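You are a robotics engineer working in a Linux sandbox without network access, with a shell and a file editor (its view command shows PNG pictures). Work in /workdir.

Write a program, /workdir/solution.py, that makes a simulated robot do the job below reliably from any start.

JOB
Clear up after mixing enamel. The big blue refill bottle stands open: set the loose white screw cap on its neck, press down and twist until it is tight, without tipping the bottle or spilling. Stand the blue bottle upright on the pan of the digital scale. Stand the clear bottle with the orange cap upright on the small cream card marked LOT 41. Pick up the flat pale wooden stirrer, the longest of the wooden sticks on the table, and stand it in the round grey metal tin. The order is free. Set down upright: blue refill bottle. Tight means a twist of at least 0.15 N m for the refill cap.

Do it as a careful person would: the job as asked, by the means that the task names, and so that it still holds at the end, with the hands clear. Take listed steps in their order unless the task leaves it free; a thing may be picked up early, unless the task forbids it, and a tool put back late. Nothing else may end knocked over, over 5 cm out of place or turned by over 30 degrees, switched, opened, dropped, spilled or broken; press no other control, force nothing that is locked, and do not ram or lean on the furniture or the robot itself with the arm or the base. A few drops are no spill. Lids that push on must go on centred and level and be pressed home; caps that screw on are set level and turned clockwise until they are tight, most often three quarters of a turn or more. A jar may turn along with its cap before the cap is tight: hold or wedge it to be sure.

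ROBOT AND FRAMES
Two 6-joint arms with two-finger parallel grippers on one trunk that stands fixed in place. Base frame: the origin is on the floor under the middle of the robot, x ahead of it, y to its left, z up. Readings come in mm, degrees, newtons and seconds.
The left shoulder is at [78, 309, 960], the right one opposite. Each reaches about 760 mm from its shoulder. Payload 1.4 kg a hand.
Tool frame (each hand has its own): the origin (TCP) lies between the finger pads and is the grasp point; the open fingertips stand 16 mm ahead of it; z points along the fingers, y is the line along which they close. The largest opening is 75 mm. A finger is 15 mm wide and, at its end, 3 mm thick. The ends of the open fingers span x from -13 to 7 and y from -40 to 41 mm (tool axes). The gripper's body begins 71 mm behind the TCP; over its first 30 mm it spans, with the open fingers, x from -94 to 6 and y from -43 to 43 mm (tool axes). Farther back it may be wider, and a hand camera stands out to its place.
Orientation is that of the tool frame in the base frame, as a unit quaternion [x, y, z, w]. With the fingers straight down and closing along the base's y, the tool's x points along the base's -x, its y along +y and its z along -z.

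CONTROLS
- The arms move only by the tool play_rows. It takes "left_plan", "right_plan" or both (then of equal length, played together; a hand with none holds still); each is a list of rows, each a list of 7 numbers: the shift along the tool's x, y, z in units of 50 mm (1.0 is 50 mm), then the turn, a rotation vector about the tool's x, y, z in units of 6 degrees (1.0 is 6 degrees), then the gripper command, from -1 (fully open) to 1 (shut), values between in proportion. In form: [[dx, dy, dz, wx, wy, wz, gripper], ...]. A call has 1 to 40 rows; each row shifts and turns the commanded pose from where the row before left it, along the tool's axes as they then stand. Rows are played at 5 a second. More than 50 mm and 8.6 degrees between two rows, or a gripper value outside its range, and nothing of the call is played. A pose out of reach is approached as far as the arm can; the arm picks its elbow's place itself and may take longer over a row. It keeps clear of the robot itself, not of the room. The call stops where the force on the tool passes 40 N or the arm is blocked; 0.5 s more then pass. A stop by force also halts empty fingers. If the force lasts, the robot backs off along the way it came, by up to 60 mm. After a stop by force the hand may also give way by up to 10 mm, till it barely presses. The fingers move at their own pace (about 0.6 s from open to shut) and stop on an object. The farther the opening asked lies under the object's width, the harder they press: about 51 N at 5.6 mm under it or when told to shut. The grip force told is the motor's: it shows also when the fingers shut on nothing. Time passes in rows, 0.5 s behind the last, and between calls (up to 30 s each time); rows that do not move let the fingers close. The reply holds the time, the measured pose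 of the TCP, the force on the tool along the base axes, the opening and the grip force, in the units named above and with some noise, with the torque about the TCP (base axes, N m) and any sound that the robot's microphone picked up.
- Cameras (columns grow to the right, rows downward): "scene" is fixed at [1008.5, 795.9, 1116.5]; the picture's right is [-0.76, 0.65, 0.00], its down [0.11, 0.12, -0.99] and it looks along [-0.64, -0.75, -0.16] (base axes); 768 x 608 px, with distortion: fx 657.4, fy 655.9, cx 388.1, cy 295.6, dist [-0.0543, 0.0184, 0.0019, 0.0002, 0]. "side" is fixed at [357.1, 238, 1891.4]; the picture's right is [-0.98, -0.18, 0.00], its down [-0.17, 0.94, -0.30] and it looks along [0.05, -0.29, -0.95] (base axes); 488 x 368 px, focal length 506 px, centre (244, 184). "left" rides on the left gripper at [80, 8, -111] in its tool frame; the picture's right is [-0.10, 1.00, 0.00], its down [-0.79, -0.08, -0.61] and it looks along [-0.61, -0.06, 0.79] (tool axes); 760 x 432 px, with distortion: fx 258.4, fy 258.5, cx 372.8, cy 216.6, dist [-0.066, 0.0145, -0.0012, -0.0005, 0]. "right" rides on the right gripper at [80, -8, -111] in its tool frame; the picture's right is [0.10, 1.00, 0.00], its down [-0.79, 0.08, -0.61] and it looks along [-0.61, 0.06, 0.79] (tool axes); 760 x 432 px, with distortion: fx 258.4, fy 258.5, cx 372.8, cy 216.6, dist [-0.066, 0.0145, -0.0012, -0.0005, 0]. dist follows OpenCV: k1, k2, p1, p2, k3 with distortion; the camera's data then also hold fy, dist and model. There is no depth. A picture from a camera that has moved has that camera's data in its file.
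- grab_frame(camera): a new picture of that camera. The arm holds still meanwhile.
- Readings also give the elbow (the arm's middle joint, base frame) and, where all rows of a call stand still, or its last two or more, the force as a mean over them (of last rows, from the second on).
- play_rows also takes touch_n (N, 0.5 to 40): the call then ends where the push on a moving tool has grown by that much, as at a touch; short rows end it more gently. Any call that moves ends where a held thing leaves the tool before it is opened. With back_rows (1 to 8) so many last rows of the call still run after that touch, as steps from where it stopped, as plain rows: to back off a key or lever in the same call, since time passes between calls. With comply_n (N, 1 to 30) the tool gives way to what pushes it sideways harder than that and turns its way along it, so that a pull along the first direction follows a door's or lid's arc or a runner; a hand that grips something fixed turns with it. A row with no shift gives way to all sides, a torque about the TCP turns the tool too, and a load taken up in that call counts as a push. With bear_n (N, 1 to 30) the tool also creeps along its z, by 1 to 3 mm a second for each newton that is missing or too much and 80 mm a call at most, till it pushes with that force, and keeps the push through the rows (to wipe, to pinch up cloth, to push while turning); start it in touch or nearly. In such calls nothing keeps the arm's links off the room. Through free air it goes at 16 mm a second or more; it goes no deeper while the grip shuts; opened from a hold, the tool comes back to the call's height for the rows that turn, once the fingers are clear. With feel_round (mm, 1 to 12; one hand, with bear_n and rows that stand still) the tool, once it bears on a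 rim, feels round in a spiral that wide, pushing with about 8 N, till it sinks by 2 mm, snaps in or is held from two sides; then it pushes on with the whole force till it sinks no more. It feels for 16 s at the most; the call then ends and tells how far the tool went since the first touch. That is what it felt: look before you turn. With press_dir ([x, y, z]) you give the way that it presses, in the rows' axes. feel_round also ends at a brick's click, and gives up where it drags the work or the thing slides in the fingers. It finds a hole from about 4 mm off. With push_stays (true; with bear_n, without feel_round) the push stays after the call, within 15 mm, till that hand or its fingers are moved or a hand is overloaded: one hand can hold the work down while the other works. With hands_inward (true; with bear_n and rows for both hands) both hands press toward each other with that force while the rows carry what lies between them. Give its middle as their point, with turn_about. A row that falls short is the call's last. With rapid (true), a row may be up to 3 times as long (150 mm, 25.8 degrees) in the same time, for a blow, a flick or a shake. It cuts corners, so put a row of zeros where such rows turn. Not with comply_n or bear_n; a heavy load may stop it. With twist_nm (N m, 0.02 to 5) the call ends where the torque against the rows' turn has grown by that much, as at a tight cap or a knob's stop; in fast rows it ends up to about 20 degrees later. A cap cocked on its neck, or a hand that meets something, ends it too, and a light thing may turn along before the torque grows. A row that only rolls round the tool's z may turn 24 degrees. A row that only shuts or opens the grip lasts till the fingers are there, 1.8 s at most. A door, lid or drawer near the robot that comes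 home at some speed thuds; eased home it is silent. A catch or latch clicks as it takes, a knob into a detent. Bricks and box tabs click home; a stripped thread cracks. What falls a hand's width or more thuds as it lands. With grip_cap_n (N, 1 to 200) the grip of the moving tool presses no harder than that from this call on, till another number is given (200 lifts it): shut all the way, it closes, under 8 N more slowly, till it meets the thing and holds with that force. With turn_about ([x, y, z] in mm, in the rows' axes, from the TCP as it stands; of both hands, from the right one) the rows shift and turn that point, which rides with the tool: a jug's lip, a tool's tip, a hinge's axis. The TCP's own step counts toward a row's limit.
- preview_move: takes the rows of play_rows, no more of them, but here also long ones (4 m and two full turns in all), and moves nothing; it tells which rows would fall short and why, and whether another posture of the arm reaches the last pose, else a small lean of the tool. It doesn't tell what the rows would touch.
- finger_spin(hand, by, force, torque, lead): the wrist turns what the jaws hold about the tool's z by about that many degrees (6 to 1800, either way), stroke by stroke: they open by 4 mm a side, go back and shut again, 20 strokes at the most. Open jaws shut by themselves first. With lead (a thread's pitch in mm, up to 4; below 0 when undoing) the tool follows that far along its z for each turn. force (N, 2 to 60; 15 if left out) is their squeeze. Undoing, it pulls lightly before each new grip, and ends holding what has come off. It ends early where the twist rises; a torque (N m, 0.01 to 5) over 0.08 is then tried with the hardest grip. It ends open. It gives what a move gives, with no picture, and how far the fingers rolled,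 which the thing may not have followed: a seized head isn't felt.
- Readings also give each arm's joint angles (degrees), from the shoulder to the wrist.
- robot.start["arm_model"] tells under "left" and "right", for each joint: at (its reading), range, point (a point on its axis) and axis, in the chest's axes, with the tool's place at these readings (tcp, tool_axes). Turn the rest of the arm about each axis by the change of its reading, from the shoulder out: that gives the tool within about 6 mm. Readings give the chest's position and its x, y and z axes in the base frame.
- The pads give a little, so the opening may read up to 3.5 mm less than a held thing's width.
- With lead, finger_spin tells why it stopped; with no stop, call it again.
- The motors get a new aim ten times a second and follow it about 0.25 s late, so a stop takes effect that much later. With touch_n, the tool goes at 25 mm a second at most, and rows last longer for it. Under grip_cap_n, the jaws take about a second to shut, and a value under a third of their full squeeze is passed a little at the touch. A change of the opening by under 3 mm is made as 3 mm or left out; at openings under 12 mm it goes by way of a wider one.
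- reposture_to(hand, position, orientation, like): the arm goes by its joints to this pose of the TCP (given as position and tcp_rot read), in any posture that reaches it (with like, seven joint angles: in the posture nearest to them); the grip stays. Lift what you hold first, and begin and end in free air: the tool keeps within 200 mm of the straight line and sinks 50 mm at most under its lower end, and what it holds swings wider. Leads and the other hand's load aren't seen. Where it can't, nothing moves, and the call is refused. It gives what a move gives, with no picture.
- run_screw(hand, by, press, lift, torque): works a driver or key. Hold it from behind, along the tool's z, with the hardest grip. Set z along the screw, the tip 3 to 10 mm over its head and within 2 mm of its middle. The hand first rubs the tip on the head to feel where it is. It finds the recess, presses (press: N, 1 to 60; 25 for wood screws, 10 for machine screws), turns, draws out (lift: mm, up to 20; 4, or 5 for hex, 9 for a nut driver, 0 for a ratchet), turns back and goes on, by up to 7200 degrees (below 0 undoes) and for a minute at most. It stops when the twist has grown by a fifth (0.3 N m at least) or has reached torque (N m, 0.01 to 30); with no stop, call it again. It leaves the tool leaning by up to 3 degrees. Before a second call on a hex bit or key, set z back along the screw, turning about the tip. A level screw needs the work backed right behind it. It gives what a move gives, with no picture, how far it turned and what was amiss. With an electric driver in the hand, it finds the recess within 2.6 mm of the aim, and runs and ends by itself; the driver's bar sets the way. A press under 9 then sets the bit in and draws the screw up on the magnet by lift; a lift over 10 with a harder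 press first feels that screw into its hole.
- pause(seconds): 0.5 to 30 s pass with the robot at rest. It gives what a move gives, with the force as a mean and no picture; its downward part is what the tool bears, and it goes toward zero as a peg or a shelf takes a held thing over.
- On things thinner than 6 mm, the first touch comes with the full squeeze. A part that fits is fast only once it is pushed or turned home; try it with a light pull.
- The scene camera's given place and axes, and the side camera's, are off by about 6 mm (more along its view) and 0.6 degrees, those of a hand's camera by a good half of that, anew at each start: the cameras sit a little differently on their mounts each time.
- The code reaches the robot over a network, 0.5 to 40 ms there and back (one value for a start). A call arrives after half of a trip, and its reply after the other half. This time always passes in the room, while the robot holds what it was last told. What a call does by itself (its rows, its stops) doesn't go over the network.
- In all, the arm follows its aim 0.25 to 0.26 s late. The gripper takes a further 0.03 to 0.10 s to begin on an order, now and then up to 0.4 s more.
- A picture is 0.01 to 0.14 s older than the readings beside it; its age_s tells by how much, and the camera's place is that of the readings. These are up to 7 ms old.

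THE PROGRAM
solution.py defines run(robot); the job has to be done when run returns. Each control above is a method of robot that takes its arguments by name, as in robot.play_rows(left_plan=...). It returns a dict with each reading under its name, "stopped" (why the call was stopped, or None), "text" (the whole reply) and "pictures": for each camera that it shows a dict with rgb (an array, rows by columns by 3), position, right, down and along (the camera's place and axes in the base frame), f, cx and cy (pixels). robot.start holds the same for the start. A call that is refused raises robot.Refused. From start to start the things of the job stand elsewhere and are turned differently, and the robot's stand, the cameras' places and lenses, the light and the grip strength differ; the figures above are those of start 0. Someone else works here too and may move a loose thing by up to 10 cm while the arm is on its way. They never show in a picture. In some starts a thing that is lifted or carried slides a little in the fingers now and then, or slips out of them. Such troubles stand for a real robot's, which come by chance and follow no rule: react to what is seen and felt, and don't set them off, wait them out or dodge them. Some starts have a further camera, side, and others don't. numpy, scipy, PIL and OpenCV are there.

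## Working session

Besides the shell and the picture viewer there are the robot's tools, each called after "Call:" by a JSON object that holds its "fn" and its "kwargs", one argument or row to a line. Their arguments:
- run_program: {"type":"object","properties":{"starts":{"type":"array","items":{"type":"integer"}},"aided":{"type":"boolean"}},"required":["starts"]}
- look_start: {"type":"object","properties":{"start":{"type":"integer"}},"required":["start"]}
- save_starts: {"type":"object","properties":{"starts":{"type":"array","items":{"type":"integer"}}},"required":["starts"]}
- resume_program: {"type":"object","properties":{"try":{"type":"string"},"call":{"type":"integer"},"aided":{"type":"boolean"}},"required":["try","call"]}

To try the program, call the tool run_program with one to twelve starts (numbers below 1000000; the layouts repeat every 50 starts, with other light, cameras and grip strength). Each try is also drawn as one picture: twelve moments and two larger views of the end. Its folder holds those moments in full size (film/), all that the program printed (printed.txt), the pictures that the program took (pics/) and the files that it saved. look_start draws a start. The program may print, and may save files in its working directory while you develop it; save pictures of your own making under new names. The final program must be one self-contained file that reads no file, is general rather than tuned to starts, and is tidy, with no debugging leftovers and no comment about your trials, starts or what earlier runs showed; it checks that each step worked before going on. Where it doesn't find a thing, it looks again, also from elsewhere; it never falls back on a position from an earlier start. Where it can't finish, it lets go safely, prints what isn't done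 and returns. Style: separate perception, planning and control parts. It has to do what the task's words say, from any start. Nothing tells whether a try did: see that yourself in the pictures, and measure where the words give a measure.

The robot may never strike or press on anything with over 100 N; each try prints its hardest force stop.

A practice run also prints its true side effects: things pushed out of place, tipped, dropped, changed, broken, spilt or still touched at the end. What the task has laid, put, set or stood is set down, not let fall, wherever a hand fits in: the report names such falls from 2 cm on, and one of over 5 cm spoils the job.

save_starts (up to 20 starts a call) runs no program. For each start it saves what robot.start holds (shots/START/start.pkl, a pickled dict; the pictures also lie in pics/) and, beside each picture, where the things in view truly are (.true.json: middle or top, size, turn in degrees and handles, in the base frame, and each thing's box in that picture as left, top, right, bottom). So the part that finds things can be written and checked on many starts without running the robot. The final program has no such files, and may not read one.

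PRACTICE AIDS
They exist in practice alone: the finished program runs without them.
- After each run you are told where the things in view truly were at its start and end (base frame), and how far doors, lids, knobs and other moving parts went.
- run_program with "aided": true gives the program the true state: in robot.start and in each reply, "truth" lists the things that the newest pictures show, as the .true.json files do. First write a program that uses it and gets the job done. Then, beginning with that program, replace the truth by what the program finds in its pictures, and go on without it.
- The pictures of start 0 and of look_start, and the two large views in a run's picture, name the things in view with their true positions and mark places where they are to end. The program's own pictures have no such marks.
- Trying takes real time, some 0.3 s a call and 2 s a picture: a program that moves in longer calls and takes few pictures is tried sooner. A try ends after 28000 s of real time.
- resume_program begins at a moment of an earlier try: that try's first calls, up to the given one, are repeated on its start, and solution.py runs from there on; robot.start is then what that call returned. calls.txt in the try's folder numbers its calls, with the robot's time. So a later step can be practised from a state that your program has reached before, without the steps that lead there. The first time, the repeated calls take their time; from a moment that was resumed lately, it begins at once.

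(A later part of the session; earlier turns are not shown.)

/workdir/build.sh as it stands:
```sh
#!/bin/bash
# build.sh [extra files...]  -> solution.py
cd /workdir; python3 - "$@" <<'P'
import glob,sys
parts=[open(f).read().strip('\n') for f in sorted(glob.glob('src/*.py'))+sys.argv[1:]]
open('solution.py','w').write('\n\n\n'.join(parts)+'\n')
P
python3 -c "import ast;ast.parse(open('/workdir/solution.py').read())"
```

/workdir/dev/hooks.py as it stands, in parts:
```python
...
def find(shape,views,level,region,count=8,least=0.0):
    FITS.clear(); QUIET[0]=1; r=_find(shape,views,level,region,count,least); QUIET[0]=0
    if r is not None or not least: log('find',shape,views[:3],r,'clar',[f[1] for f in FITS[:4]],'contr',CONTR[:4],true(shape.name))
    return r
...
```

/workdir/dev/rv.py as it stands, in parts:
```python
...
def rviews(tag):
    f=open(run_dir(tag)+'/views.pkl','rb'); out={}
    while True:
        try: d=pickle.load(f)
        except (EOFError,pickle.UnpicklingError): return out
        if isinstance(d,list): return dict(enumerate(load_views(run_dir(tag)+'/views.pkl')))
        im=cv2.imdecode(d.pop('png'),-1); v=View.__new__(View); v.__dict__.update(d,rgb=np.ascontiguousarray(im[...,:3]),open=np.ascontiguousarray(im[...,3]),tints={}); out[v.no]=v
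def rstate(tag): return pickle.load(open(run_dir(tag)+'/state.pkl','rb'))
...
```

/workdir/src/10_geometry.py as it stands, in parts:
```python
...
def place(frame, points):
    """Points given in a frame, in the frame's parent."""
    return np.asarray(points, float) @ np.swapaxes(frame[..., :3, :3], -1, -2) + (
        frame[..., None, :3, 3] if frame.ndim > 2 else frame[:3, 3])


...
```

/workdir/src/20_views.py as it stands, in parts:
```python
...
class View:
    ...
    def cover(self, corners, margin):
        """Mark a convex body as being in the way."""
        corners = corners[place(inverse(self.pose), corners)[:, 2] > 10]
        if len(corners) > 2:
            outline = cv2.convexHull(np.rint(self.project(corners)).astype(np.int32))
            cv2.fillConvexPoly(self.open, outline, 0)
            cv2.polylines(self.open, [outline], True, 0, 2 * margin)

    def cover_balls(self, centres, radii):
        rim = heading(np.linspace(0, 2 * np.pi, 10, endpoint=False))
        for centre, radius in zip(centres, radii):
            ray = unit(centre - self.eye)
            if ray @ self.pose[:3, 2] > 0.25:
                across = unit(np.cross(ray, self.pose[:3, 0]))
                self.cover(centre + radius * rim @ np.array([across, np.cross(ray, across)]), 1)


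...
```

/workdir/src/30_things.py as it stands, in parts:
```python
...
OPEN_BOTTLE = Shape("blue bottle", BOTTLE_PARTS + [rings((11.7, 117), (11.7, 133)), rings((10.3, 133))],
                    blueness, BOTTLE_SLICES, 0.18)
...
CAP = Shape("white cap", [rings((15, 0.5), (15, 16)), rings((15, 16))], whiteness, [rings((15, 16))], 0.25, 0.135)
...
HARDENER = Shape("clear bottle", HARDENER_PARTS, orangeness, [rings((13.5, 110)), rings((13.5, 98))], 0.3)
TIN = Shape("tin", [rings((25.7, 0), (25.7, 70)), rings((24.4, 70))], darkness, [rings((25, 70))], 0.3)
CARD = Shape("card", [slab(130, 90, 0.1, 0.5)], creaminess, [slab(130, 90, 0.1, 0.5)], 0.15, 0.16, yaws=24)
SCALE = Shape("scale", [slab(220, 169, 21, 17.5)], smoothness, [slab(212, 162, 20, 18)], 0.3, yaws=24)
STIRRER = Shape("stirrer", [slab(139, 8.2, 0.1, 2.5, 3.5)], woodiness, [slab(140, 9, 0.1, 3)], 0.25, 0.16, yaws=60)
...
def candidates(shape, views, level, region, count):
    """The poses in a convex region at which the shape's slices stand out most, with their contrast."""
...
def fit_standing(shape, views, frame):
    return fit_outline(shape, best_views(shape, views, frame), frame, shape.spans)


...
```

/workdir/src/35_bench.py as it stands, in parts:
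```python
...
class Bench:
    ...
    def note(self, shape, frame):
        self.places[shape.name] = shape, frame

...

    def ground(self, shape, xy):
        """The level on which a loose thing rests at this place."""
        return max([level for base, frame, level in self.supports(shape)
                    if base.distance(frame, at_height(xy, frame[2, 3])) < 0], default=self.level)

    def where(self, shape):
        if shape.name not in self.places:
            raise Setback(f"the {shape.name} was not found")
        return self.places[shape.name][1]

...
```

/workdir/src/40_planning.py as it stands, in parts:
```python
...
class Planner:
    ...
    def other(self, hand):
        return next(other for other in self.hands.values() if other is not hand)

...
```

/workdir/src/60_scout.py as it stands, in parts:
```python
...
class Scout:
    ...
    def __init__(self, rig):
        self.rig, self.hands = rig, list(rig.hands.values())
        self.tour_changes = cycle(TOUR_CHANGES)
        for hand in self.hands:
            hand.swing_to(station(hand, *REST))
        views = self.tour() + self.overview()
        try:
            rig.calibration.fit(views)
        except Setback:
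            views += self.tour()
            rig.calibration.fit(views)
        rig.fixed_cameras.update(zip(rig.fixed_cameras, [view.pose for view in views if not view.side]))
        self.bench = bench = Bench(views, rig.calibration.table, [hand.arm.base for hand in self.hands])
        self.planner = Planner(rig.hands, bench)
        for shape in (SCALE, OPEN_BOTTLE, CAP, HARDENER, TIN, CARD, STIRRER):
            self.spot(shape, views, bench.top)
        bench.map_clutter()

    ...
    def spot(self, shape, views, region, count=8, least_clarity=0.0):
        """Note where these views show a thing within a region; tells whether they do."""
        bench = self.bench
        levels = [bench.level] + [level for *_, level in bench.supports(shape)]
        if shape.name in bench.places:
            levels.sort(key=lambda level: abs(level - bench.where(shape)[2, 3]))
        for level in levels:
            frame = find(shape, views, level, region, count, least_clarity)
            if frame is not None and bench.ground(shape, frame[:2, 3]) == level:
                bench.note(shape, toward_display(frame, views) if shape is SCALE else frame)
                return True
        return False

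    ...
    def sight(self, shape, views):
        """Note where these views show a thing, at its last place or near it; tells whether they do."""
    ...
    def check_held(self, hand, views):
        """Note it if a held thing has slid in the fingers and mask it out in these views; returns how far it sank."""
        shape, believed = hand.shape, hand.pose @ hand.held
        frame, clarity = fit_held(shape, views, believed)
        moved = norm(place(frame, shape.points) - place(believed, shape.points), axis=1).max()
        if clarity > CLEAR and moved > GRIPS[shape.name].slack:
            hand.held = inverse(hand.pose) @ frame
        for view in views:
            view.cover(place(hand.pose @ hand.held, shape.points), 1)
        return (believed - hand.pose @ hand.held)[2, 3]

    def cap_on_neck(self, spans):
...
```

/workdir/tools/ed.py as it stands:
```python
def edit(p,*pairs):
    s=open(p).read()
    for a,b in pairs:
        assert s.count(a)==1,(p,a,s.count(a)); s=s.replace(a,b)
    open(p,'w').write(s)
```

View /workdir/view/a.png

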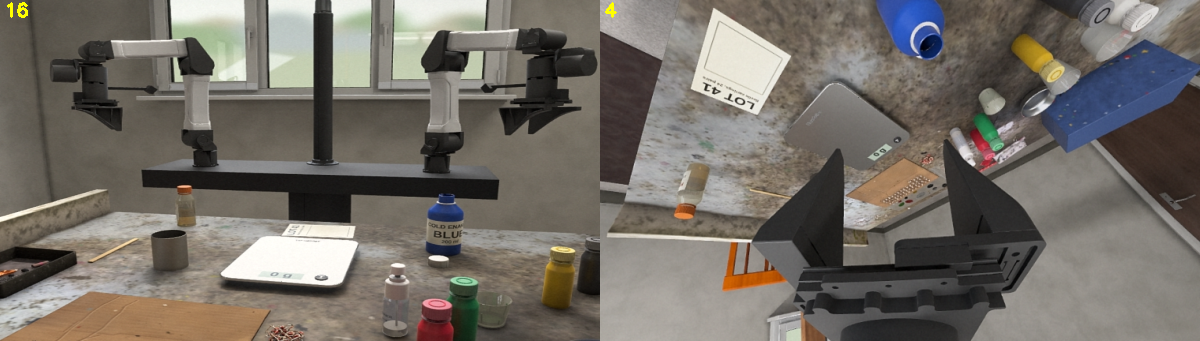

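```bash
cd /workdir && cat > dev/masktest.py <<'E'
from rv import *
import copy
for d in sorted(glob.glob('/workdir/runs/029*')+glob.glob('/workdir/runs/03*'))[int(sys.argv[1])::2]:
    tag=d.split('/')[-1]; V=rviews(tag); St=rstate(tag); top=St['bench']['top']; level=St['bench']['level']
    pl=St['states'][min(St['states'])]['places']; vs=[V[k] for k in range(18) if k in V and V[k].note['call']<=min(St['states'])]
    ms=[]
    for v in vs:
        w=copy.copy(v); w.open=v.open.copy()
        for n in ('blue bottle','clear bottle','tin'): w.cover(place(pl[n][1],globals()[pl[n][0]].points),1)
        ms.append(w)
    out=[]
    for sh in (CAP,CARD,STIRRER):
        for W in (vs,ms):
            r=sorted([c*fit_standing(sh,W,f)[1] for f,c in candidates(sh,W,level,top,6)]+[0,0])[::-1]; out.append('%.2f/%.2f'%tuple(r[:2]))
        out.append('|')
    print('%-10s'%tag[9:],*out,flush=True)
E
(python3 dev/masktest.py 0 > /tmp/m0 & python3 dev/masktest.py 1 > /tmp/m1; wait); cat /tmp/m0 /tmp/m1
```

```text
10         0.38/0.10 0.39/0.10 | 0.32/0.10 0.32/0.10 | 0.18/0.11 0.18/0.11 |
12         0.35/0.09 0.35/0.09 | 0.28/0.10 0.28/0.10 | 0.35/0.20 0.35/0.20 |
15         0.32/0.07 0.32/0.07 | 0.34/0.08 0.37/0.08 | 0.30/0.17 0.30/0.17 |
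4          0.26/0.08 0.34/0.08 | 0.31/0.09 0.31/0.09 | 0.22/0.12 0.34/0.19 |
1117       0.18/0.09 0.32/0.09 | 0.34/0.12 0.36/0.12 | 0.36/0.19 0.36/0.20 |
1319       0.38/0.10 0.37/0.10 | 0.38/0.12 0.38/0.12 | 0.28/0.16 0.33/0.19 |
1522       0.37/0.09 0.37/0.09 | 0.24/0.09 0.25/0.09 | 0.24/0.14 0.29/0.16 |
1724       0.22/0.09 0.34/0.09 | 0.27/0.12 0.30/0.12 | 0.30/0.16 0.30/0.16 |
1421       0.30/0.06 0.30/0.06 | 0.29/0.09 0.29/0.09 | 0.28/0.16 0.32/0.17 |
2028       0.33/0.10 0.35/0.10 | 0.39/0.11 0.39/0.11 | 0.28/0.15 0.28/0.15 |
2231       0.37/0.10 0.37/0.10 | 0.33/0.11 0.33/0.11 | 0.34/0.20 0.36/0.19 |
2433       0.09/0.03 0.35/0.09 | 0.31/0.10 0.31/0.10 | 0.32/0.18 0.32/0.18 |
11         0.28/0.07 0.40/0.07 | 0.28/0.10 0.28/0.12 | 0.23/0.12 0.29/0.16 |
13         0.37/0.08 0.37/0.08 | 0.21/0.08 0.21/0.11 | 0.25/0.14 0.31/0.18 |
16         0.34/0.11 0.34/0.11 | 0.26/0.11 0.25/0.10 | 0.33/0.18 0.33/0.18 |
9          0.30/0.09 0.33/0.09 | 0.23/0.09 0.24/0.09 | 0.33/0.19 0.33/0.19 |
1218       0.13/0.09 0.27/0.09 | 0.18/0.10 0.19/0.10 | 0.27/0.14 0.28/0.15 |
1421       0.30/0.07 0.30/0.07 | 0.30/0.09 0.30/0.09 | 0.29/0.16 0.32/0.17 |
1623       0.30/0.08 0.35/0.08 | 0.36/0.11 0.36/0.11 | 0.32/0.18 0.33/0.18 |
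1825       0.31/0.09 0.36/0.09 | 0.31/0.11 0.33/0.12 | 0.28/0.16 0.32/0.19 |
1927       0.34/0.06 0.34/0.06 | 0.27/0.10 0.27/0.11 | 0.25/0.14 0.35/0.20 |
2130       0.28/0.09 0.30/0.09 | 0.28/0.09 0.28/0.08 | 0.31/0.16 0.31/0.16 |
2332       0.33/0.07 0.33/0.07 | 0.37/0.12 0.37/0.12 | 0.32/0.17 0.32/0.17 |
2534       0.33/0.08 0.33/0.08 | 0.27/0.09 0.28/0.11 | 0.34/0.18 0.34/0.18 |
```

```bash
cd /workdir && python3 - <<'E'
import sys; sys.path.insert(0,'tools')
from ed import edit
edit('src/20_views.py',('''    def cover_balls(self''','''    def without(self, bodies):
        """A copy of this view in which these convex bodies are in the way."""
        view = copy.copy(self)
        view.open = self.open.copy()
        for corners in bodies:
            view.cover(corners, 1)
        return view

    def cover_balls(self'''))
edit('src/35_bench.py',('''    def ground(self''','''    def screens(self, shape, level):
        """The corners of the tall things that may hide a low one at this level."""
        return [place(frame, other.points) for name, (other, frame) in self.places.items()
                if name != shape.name and shape.height < 30 < frame[2, 3] + other.height - level]

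    def ground(self'''))
edit('src/60_scout.py',('''            frame = find(shape, views, level, region, count, least_clarity)
''','''            unscreened = [view.without(bench.screens(shape, level)) for view in views]
            frame = find(shape, unscreened, level, region, count, least_clarity)
'''),("(SCALE, OPEN_BOTTLE, CAP, HARDENER, TIN, CARD, STIRRER)","(SCALE, OPEN_BOTTLE, HARDENER, TIN, CAP, CARD, STIRRER)"),
('''        for view in views:
            view.cover(place(self.bench.where(shape), shape.points), 1)
        self.sight(base, views)
''','''        self.sight(base, [view.without([place(self.bench.where(shape), shape.points)]) for view in views])
'''))
print('ok')
E
./build.sh dev/hooks.py; awk 'length>120{print FILENAME": "FNR}' src/*.py
```

```text
ok
```

Call:
{"fn": "run_program", "kwargs": {
  "starts": [2028,2636,2737,2838,2939,3040,3141,3242],
  "aided": true
}}

```text
start 2028: the program ran to its end; ended at 614 s after 519 calls; force stops 0; side effects: none; picture: runs/032_start2028/film.png
truly, at the start (base frame, mm): blue refill bottle middle [458.0, 310.0, 826.0], turned -59.0 degrees; digital scale pan top [562.0, 30.0, 778.0], turned 90.0 degrees; hardener bottle middle [326.0, -142.0, 814.0], turned 148.0 degrees; lot card middle [381.0, 54.0, 760.0], turned 24.0 degrees; wooden stirrer middle [570.0, -280.0, 762.0], turned 90.0 degrees; stick tin middle [684.0, -239.0, 795.0], turned -141.0 degrees; bottle cap middle [326.0, -142.0, 864.0], turned 148.0 degrees; bottle cap middle [615.0, 430.0, 852.0], turned 90.0 degrees; black enamel bottle middle [615.0, 430.0, 808.0], turned 90.0 degrees; digital scale middle [580.0, 30.0, 769.0], turned 90.0 degrees; refill cap middle [540.0, 240.0, 768.0], turned 90.0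 degrees
truly, at the end (base frame, mm): blue refill bottle middle [555.0, 35.0, 844.0], turned -95.0 degrees; digital scale pan top [562.0, 30.0, 778.0], turned 90.0 degrees; hardener bottle middle [380.0, 56.0, 815.0], turned 166.0 degrees; lot card middle [380.0, 55.0, 760.0], turned 24.0 degrees; wooden stirrer middle [666.0, -244.0, 831.0], turned -152.0 degrees; stick tin middle [684.0, -239.0, 795.0], turned -141.0 degrees; bottle cap middle [615.0, 430.0, 852.0], turned 90.0 degrees
truly, parts that move: digital scale tare button slides from 0 (shut) to 2 (open) mm: -0 at the start, -0 to -0 on the way, -0 at the end; spray button slides from 0 (shut) to 5 (open) mm: -0 at the start, -0 to -0 on the way, -0 at the end
The job is done.

start 2636: the program ran to its end; ended at 724 s after 607 calls; force stops 0; side effects: none; picture: runs/032_start2636/film.png
truly, at the start (base frame, mm): blue refill bottle middle [349.0, 203.0, 826.0], turned -109.0 degrees; digital scale pan top [562.0, -20.0, 778.0], turned 90.0 degrees; hardener bottle middle [452.0, -258.0, 814.0], turned -148.0 degrees; lot card middle [372.0, -122.0, 760.0], turned 99.0 degrees; wooden stirrer middle [570.0, -330.0, 762.0], turned 90.0 degrees; stick tin middle [717.0, -196.0, 795.0], turned -83.0 degrees; bottle cap middle [452.0, -258.0, 864.0], turned -148.0 degrees; bottle cap middle [615.0, 380.0, 852.0], turned 90.0 degrees; digital scale middle [580.0, -20.0, 769.0], turned 90.0 degrees; black enamel bottle middle [615.0, 380.0, 808.0], turned 90.0 degrees; bottle cap middle [675.0, 435.0, 852.0], turned 90.0 degrees; refill cap middle [540.0, 190.0, 768.0], turned 90.0 degrees; bottle cap middle [670.0, 325.0, 852.0], turned 90.0 degrees
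truly, at the end (base frame, mm): blue refill bottle middle [564.0, -25.0, 844.0], turned -128.0 degrees; digital scale pan top [562.0, -20.0, 778.0], turned 90.0 degrees; hardener bottle middle [372.0, -121.0, 815.0], turned -130.0 degrees; lot card middle [372.0, -122.0, 760.0], turned 99.0 degrees; wooden stirrer middle [733.0, -202.0, 825.0], turned -107.0 degrees; stick tin middle [717.0, -196.0, 795.0], turned -83.0 degrees; bottle cap middle [372.0, -121.0, 865.0], turned -130.0 degrees; bottle cap middle [615.0, 380.0, 852.0], turned 90.0 degrees
truly, parts that move: spray button slides from 0 (shut) to 5 (open) mm: -0 at the start, -0 to -0 on the way, -0 at the end; digital scale tare button slides from 0 (shut) to 2 (open) mm: -0 at the start, -0 to -0 on the way, -0 at the end
Setback: the blue bottle has slipped out of the fingers.
Setback: the blue bottle is not in its place.
The job is done.

start 2737: the program ran to its end; ended at 595 s after 508 calls; force stops 0; side effects: none; picture: runs/032_start2737/film.png
truly, at the start (base frame, mm): blue refill bottle middle [491.0, 218.0, 826.0], turned -91.0 degrees; digital scale pan top [562.0, 80.0, 778.0], turned 90.0 degrees; hardener bottle middle [368.0, -267.0, 814.0], turned 112.0 degrees; lot card middle [352.0, -92.0, 760.0], turned 160.0 degrees; wooden stirrer middle [570.0, -230.0, 762.0], turned 90.0 degrees; stick tin middle [647.0, -112.0, 795.0], turned -10.0 degrees; bottle cap middle [368.0, -267.0, 864.0], turned 112.0 degrees; bottle cap middle [615.0, 480.0, 852.0], turned 90.0 degrees; refill cap middle [540.0, 290.0, 768.0], turned 90.0 degrees; black enamel bottle middle [615.0, 480.0, 808.0], turned 90.0 degrees; digital scale middle [580.0, 80.0, 769.0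], turned 90.0 degrees; bottle cap middle [670.0, 425.0, 852.0], turned 90.0 degrees
truly, at the end (base frame, mm): blue refill bottle middle [566.0, 82.0, 844.0], turned -106.0 degrees; digital scale pan top [562.0, 80.0, 778.0], turned 90.0 degrees; hardener bottle middle [352.0, -90.0, 815.0], turned 141.0 degrees; lot card middle [352.0, -92.0, 760.0], turned 160.0 degrees; wooden stirrer middle [645.0, -128.0, 824.0], turned 170.0 degrees; stick tin middle [647.0, -112.0, 795.0], turned -10.0 degrees; bottle cap middle [352.0, -90.0, 865.0], turned 141.0 degrees; bottle cap middle [615.0, 480.0, 852.0], turned 90.0 degrees
truly, parts that move: digital scale tare button slides from 0 (shut) to 2 (open) mm: -0 at the start, -0 to -0 on the way, -0 at the end; spray button slides from 0 (shut) to 5 (open) mm: -0 at the start, -0 to -0 on the way, -0 at the end
The job is done.

start 2838: the program ran to its end; ended at 578 s after 476 calls; force stops 0; side effects: none; picture: runs/032_start2838/film.png
truly, at the start (base frame, mm): blue refill bottle middle [365.0, 242.0, 826.0], turned 93.0 degrees; digital scale pan top [562.0, 30.0, 778.0], turned 90.0 degrees; hardener bottle middle [482.0, -95.0, 814.0], turned -51.0 degrees; lot card middle [368.0, -63.0, 760.0], turned -22.0 degrees; wooden stirrer middle [570.0, -280.0, 762.0], turned 90.0 degrees; stick tin middle [637.0, -108.0, 795.0], turned -4.0 degrees; bottle cap middle [482.0, -95.0, 864.0], turned -51.0 degrees; bottle cap middle [615.0, 430.0, 852.0], turned 90.0 degrees; black enamel bottle middle [615.0, 430.0, 808.0], turned 90.0 degrees; digital scale middle [580.0, 30.0, 769.0], turned 90.0 degrees; refill cap middle [540.0, 240.0, 768.0], turned 90.0 degrees
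truly, at the end (base frame, mm): blue refill bottle middle [563.0, 30.0, 844.0], turned 76.0 degrees; digital scale pan top [562.0, 30.0, 778.0], turned 90.0 degrees; hardener bottle middle [369.0, -59.0, 815.0], turned -39.0 degrees; lot card middle [368.0, -63.0, 760.0], turned -22.0 degrees; wooden stirrer middle [618.0, -104.0, 832.0], turned -136.0 degrees; stick tin middle [637.0, -108.0, 795.0], turned -4.0 degrees; bottle cap middle [615.0, 430.0, 852.0], turned 90.0 degrees; bottle cap middle [369.0, -59.0, 865.0], turned -39.0 degrees
truly, parts that move: digital scale tare button slides from 0 (shut) to 2 (open) mm: -0 at the start, -0 to -0 on the way, -0 at the end; spray button slides from 0 (shut) to 5 (open) mm: -0 at the start, -0 to -0 on the way, -0 at the end
The job is done.

start 2939: the program ran to its end; ended at 690 s after 596 calls; force stops 0; side effects: none; picture: runs/032_start2939/film.png
truly, at the start (base frame, mm): blue refill bottle middle [475.0, 208.0, 826.0], turned -68.0 degrees; digital scale pan top [612.0, 30.0, 778.0], turned 90.0 degrees; hardener bottle middle [559.0, -222.0, 814.0], turned 175.0 degrees; lot card middle [413.0, -21.0, 760.0], turned -123.0 degrees; wooden stirrer middle [620.0, -280.0, 762.0], turned 90.0 degrees; stick tin middle [665.0, -137.0, 795.0], turned -27.0 degrees; bottle cap middle [559.0, -222.0, 864.0], turned 175.0 degrees; bottle cap middle [665.0, 430.0, 852.0], turned 90.0 degrees
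truly, at the end (base frame, mm): blue refill bottle middle [614.0, 30.0, 844.0], turned -84.0 degrees; digital scale pan top [612.0, 30.0, 778.0], turned 90.0 degrees; hardener bottle middle [415.0, -16.0, 815.0], turned -155.0 degrees; lot card middle [413.0, -21.0, 760.0], turned -123.0 degrees; wooden stirrer middle [648.0, -143.0, 833.0], turned 163.0 degrees; stick tin middle [665.0, -137.0, 795.0], turned -27.0 degrees
truly, parts that move: digital scale tare button slides from 0 (shut) to 2 (open) mm: -0 at the start, -0 to -0 on the way, -0 at the end; spray button slides from 0 (shut) to 5 (open) mm: -0 at the start, -0 to -0 on the way, -0 at the end
Setback: the stirrer has slipped out of the fingers.
Setback: the stirrer is not in its place.
The job is done.

start 3040: the program ran to its end; ended at 725 s after 603 calls; force stops 0; side effects: none; picture: runs/032_start3040/film.png
truly, at the start (base frame, mm): blue refill bottle middle [426.0, 259.0, 826.0], turned -64.0 degrees; digital scale pan top [562.0, 30.0, 778.0], turned 90.0 degrees; hardener bottle middle [450.0, -200.0, 814.0], turned 62.0 degrees; lot card middle [384.0, 30.0, 760.0], turned 97.0 degrees; wooden stirrer middle [570.0, -280.0, 762.0], turned 90.0 degrees; stick tin middle [682.0, -109.0, 795.0], turned -46.0 degrees; bottle cap middle [450.0, -200.0, 864.0], turned 62.0 degrees; bottle cap middle [615.0, 430.0, 852.0], turned 90.0 degrees; digital scale middle [580.0, 30.0, 769.0], turned 90.0 degrees; black enamel bottle middle [615.0, 430.0, 808.0], turned 90.0 degrees; refill cap middle [540.0, 240.0, 768.0], turned 90.0 degrees
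truly, at the end (base frame, mm): blue refill bottle middle [562.0, 28.0, 844.0], turned -103.0 degrees; digital scale pan top [562.0, 30.0, 778.0], turned 90.0 degrees; hardener bottle middle [384.0, 31.0, 815.0], turned 63.0 degrees; lot card middle [384.0, 30.0, 760.0], turned 97.0 degrees; wooden stirrer middle [677.0, -109.0, 834.0], turned -105.0 degrees; stick tin middle [682.0, -109.0, 795.0], turned -46.0 degrees; bottle cap middle [615.0, 430.0, 852.0], turned 90.0 degrees
truly, parts that move: digital scale tare button slides from 0 (shut) to 2 (open) mm: -0 at the start, -0 to -0 on the way, -0 at the end; spray button slides from 0 (shut) to 5 (open) mm: -0 at the start, -0 to -0 on the way, -0 at the end
Setback: the stirrer has slipped out of the fingers.
Setback: the stirrer is not in its place.
The job is done.

start 3141: the program ran to its end; ended at 618 s after 514 calls; force stops 0; side effects: none; picture: runs/032_start3141/film.png
truly, at the start (base frame, mm): blue refill bottle middle [405.0, 329.0, 826.0], turned 149.0 degrees; digital scale pan top [612.0, 80.0, 778.0], turned 90.0 degrees; hardener bottle middle [383.0, -133.0, 814.0], turned -62.0 degrees; lot card middle [419.0, -2.0, 760.0], turned 53.0 degrees; wooden stirrer middle [620.0, -230.0, 762.0], turned 90.0 degrees; stick tin middle [665.0, -101.0, 795.0], turned 9.0 degrees; bottle cap middle [383.0, -133.0, 864.0], turned -62.0 degrees; refill cap middle [590.0, 290.0, 768.0], turned 90.0 degrees; digital scale middle [630.0, 80.0, 769.0], turned 90.0 degrees
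truly, at the end (base frame, mm): blue refill bottle middle [615.0, 81.0, 844.0], turned 124.0 degrees; digital scale pan top [612.0, 80.0, 778.0], turned 90.0 degrees; hardener bottle middle [420.0, 1.0, 815.0], turned -49.0 degrees; lot card middle [419.0, -2.0, 760.0], turned 53.0 degrees; wooden stirrer middle [650.0, -106.0, 828.0], turned -153.0 degrees; stick tin middle [665.0, -101.0, 795.0], turned 8.0 degrees
truly, parts that move: digital scale tare button slides from 0 (shut) to 2 (open) mm: -0 at the start, -0 to -0 on the way, -0 at the end; spray button slides from 0 (shut) to 5 (open) mm: -0 at the start, -0 to -0 on the way, -0 at the end
The job is done.

start 3242: the program ran to its end; ended at 548 s after 446 calls; force stops 0; side effects: none; picture: runs/032_start3242/film.png
truly, at the start (base frame, mm): blue refill bottle middle [414.0, 223.0, 826.0], turned -114.0 degrees; digital scale pan top [512.0, -20.0, 778.0], turned 90.0 degrees; hardener bottle middle [368.0, -366.0, 814.0], turned -88.0 degrees; lot card middle [301.0, -103.0, 760.0], turned 141.0 degrees; wooden stirrer middle [520.0, -330.0, 762.0], turned 90.0 degrees; stick tin middle [567.0, -211.0, 795.0], turned 10.0 degrees; bottle cap middle [368.0, -366.0, 864.0], turned -88.0 degrees; digital scale middle [530.0, -20.0, 769.0], turned 90.0 degrees; refill cap middle [490.0, 190.0, 768.0], turned 90.0 degrees; digital scale tare button middle [616.0, 35.0, 779.0], slid to -0.0 (shut 0.0, open 2.0)
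truly, at the end (base frame, mm): blue refill bottle middle [513.0, -24.0, 844.0], turned -137.0 degrees; digital scale pan top [512.0, -20.0, 778.0], turned 90.0 degrees; hardener bottle middle [301.0, -101.0, 815.0], turned -36.0 degrees; lot card middle [301.0, -103.0, 760.0], turned 141.0 degrees; wooden stirrer middle [553.0, -218.0, 827.0], turned -171.0 degrees; stick tin middle [567.0, -211.0, 795.0], turned 10.0 degrees; bottle cap middle [565.0, 380.0, 852.0], turned 90.0 degrees; bottle cap middle [301.0, -101.0, 865.0], turned -36.0 degrees; black enamel bottle middle [565.0, 380.0, 808.0], turned 90.0 degrees
truly, parts that move: digital scale tare button slides from 0 (shut) to 2 (open) mm: -0 at the start, -0 to -0 on the way, -0 at the end; spray button slides from 0 (shut) to 5 (open) mm: -0 at the start, -0 to -0 on the way, -0 at the end
The job is done.
```

```bash
cd /workdir && python3 tools/sl.py 032
```

```text
032_start2028 
  close_bottle stand blue bottle f # held3.1/0@0.39 low2 seat_cap held0.6/0@0.33 low-2 tighten_cap stroke(n18 0.04) stroke(n16 0.12 0.23 0.25 0.27 0.69) capz120.3 t2 
  put_away stirrer sc5.1 cf0.04/1.0 SHIFTED stirrer (v49) 61.31 MOVED sc5.1 low1 held2.3/0@0.32 in_tin v58 0.97  
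  put_away blue held3.4/0@0.21 low15 SHIFTED blue (v72) 8.42 
  put_away clear held7.6/0@0.31 held2.8/0@0.26 low-6 review blue review stirrer in_tin v86 0.70  review clear recover 
  END calls 519 time 613.70 cpu 59.25 MB 422
032_start2636 
  close_bottle stand blue bottle f # held2.3/0@0.40 low3 seat_cap held2.4/0@0.29 low8 held0.0/0@0.27 low8 held0.8/0@0.27 low8 held1.4/0@0.27 low-2 tighten_cap stroke(n18 0.06) stroke(n15 0.07 0.12 0.20 0.29 0.61) capz120.3 t1 
  put_away blue *STOP stopped in row 1 (left hand): the held thing left the tool; the commanded pose is now the measured one ti* **! carry the blue bottle has slipped out of the fingers** recover 
  put_away clear held19.2/0@0.38 held0.9/0@0.29 low-0 
  put_away stirrer sc5.4 low-0 lay low-0 low0 held1.3/0@0.31 in_tin v79 0.66  review blue cf0.12/1.0 SHIFTED blue (v80) 24.36 **! review the blue bottle is not in its place** recover review stirrer in_tin v81 0.68  review clear 
  put_away blue held0.4/0@0.41 low-1 review blue review stirrer in_tin v97 0.74  review clear recover 
  END calls 607 time 724.30 cpu 64.25 MB 408
032_start2737 
  close_bottle stand blue bottle f # held0.4/0@0.41 low-1 seat_cap held0.6/0@0.34 low8 held0.4/0@0.29 low-2 tighten_cap stroke(n18 0.05) stroke(n16 0.15 0.19 0.29 0.39 0.54) capz120.7 t1 
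  put_away clear held1.7/0@0.26 low-0 
  put_away stirrer sc3.3 low-0 held1.4/0@0.33 in_tin v68 1.06  
  put_away blue held1.0/0@0.33 low-1 review blue review stirrer in_tin v82 0.04  in_tin v83 0.73  review clear recover 
  END calls 508 time 595.30 cpu 55.24 MB 421
032_start2838 
  close_bottle stand blue bottle f # held1.5/0@0.39 low-1 seat_cap held1.5/0@0.33 low-1 tighten_cap stroke(n18 0.06) stroke(n16 0.12 0.19 0.31 0.40 0.65) capz119.6 t2 
  put_away clear held1.9/0@0.24 low-0 
  put_away stirrer sc2.9 low-0 held0.4/0@0.27 in_tin v65 0.73  
  put_away blue held1.2/0@0.36 low-1 review blue review stirrer in_tin v79 0.21  in_tin v80 0.93  review clear recover 
  END calls 476 time 577.90 cpu 54.42 MB 419
032_start2939 
  close_bottle stand blue bottle f # held1.3/0@0.41 low-2 seat_cap held1.9/0@0.30 low7 held1.3/0@0.26 low-2 tighten_cap stroke(n18 0.04) stroke(n16 0.12 0.22 0.26 0.30 0.47) capz120.0 t1 **! stick_move no arm finds room to move the stirrer** **! stick_move no arm finds room to move the stirrer** 
  put_away blue cf0.23/0.9 held1.1/0@0.35 low-1 
  put_away clear held2.2/0@0.25 low-1 
  put_away stirrer sc3.7 low-0 *STOP stopped in row 5 (right hand): the held thing left the tool; the commanded pose is now the measured one t* **! stirrer_to_tin the stirrer has slipped out of the fingers** recover review blue review stirrer in_tin v79 -0.01  in_tin v80 0.03  in_tin v81 0.02  in_tin v82 0.02  in_tin v83 0.01  **! review the stirrer is not in its place** recover review clear 
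  put_away stirrer sc3.7 cf0.16/1.0 SHIFTED stirrer (v86) 18.60 MOVED sc3.7 low-1 held1.4/0@0.34 in_tin v95 0.81  review blue review stirrer in_tin v97 0.54  review clear recover 
  END calls 596 time 689.70 cpu 59.03 MB 427
032_start3040 
  close_bottle stand blue bottle f # held1.3/0@0.42 low0 seat_cap held1.9/0@0.24 low7 held1.7/0@0.24 low-1 tighten_cap stroke(n18 0.03) stroke(n17 0.18 0.26 0.28 0.26 0.68) capz121.2 t1 
  put_away clear held6.5/4@0.40 held3.6/0@0.26 low-6 
  put_away stirrer sc4.4 low-0 *STOP stopped in row 1 (right hand): the held thing left the tool; the commanded pose is now the measured one t* **! move_to the stirrer has slipped out of the fingers** recover 
  put_away blue held2.5/0@0.33 low1 review blue review stirrer in_tin v79 -0.02  in_tin v80 -0.01  in_tin v81 -0.00  in_tin v82 0.04  in_tin v83 0.02  **! review the stirrer is not in its place** recover review clear 
  put_away stirrer sc5.2 low-1 lay low-0 low3 held1.5/0@0.32 in_tin v97 1.01  review blue review stirrer in_tin v99 0.58  review clear recover 
  END calls 603 time 724.70 cpu 65.34 MB 490
032_start3141 
  close_bottle stand blue bottle f # held0.7/0@0.39 low-2 seat_cap held1.5/0@0.32 low-2 tighten_cap stroke(n18 0.06) stroke(n16 0.10 0.23 0.28 0.31 0.49) capz119.7 t1 
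  put_away stirrer sc3.7 low-2 held1.9/0@0.28 in_tin v56 1.15  
  put_away blue cf0.16/1.0 UNSEEN scale (v57) cf0.21/2.0 held0.7/0@0.34 low-0 
  put_away clear held0.8/0@0.26 low-1 review blue review stirrer in_tin v83 0.45  review clear recover 
  END calls 514 time 617.50 cpu 52.03 MB 376
032_start3242 
  close_bottle stand blue bottle f # held0.8/0@0.41 low-1 seat_cap held1.5/4@0.27 low-1 tighten_cap stroke(n18 0.05) stroke(n15 0.07 0.09 0.20 0.24 0.44) capz121.3 t1 
  put_away clear held1.6/0@0.24 low-1 
  put_away stirrer sc0.4 low-2 held3.2/0@0.46 in_tin v66 1.18  
  put_away blue held1.1/0@0.38 low-0 review blue review stirrer in_tin v81 0.65  review clear recover 
  END calls 446 time 548.40 cpu 55.97 MB 431
```

```bash
cd /workdir && ls && cp -r src bak/src_032 && cat build.sh && wc -l src/*.py solution.py && cat tools/sl.py
```

```text
bak
build.sh
cache
dev
pics
runs
shots
solution.py
src
start0
tools
view
#!/bin/bash
# build.sh [extra files...]  -> solution.py
cd /workdir; python3 - "$@" <<'P'
import glob,sys
parts=[open(f).read().strip('\n') for f in sorted(glob.glob('src/*.py'))+sys.argv[1:]]
open('solution.py','w').write('\n\n\n'.join(parts)+'\n')
P
python3 -c "import ast;ast.parse(open('/workdir/solution.py').read())"
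     4 src/00_head.py
   237 src/10_geometry.py
   308 src/20_views.py
   292 src/30_things.py
   138 src/35_bench.py
   342 src/40_planning.py
   191 src/50_control.py
   177 src/60_scout.py
   305 src/70_job.py
  2147 solution.py
  4141 total
import sys,re,glob
import numpy as np
def nums(s): return [float(x) for x in re.findall(r'-?\d+\.?\d*',s)]
for d in sorted(glob.glob('/workdir/runs/%s*'%sys.argv[1])):
    try: L=open(d+'/log.txt').read().splitlines()
    except FileNotFoundError: continue
    out=[]; step=''; tw=[]
    for i,l in enumerate(L):
        s=l.strip()
        m=re.match(r'> (close_bottle|seat_cap|tighten_cap|put_away \w+|review \w+|recover|lay|put_back|stand \w+ bottle f #)',s)
        if m: step=m.group(1); out.append('\n  '+step if step.startswith(('close','put_a')) else step)
        if s.startswith('!') and not L[i-1].strip().startswith('!'): out.append('**'+s[:150]+'**')
        if s.startswith(("STOP","SOUND","Traceback","SHORT")): out.append('*'+s[:110]+'*')
        if s.startswith('< close_in = False'): out.append('MOVED')
        if s.startswith('< lower'): out.append('low%.0f'%float(re.search(r'= (-?[\d.]+)',s).group(1)))
        if s.startswith(('UNSEEN','SHIFTED')): out.append(re.sub(r' (bottle|cap)','',s.split('<')[0].split('TRUE')[0]).strip())
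        if s.startswith('slide') and s.count(' M[')==2:
            a,b=[nums(x)[2] for x in re.findall(r'M\[[^]]*\]',s)]; tw.append((a-b)/2)
        if s.startswith('< stroke'):
            out.append('stroke(n%d %s)'%(len(tw),' '.join('%.2f'%x for x in ([np.median(tw)] if 'False' in s else tw[-6:-1])))); tw=[]
        if s.startswith('> stroke'): tw=[]
        if s.startswith(('fit','held')) and '->' in s:
            a,b=[nums(x) for x in re.findall(r'<([^>]*)>',s.replace('->',''))[:2]]; c=nums(s.split('>')[-1].split('TRUE')[0])
            if 'white cap' in s and step=='tighten_cap':
                if L[i+1].strip().startswith('> withdraw'): out.append('capz%.1f t%.0f'%(b[2]-760,np.hypot(b[3],b[4])))
            elif s.startswith('held') and s.count('(v')==1 and ' v' not in s.split(')')[0] and abs(a[2]-b[2])<4 and c[0]>0.2: pass
            elif s.startswith('held'): out.append('held%.1f/%.0f@%.2f'%(np.linalg.norm(np.subtract(a,b)[:3]),np.linalg.norm(np.subtract(a,b)[3:5]),c[0]))
            elif c[0]<0.24 and step!='tighten_cap': out.append('cf%.2f/%.1f'%tuple(c[:2]))
        if s.startswith('in_tin'): out.append(re.sub(r'\(v.*?\)','',s.split('TRUE')[0]))
        if s.startswith('< stick_move') and step.startswith('put_away s') and 'order' not in L[i+1]: out.append('sc'+s.split()[-1][:-2])
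        if s.startswith('END'): out.append('\n  '+s)
    print(d.split('/')[-1],' '.join(out))
```

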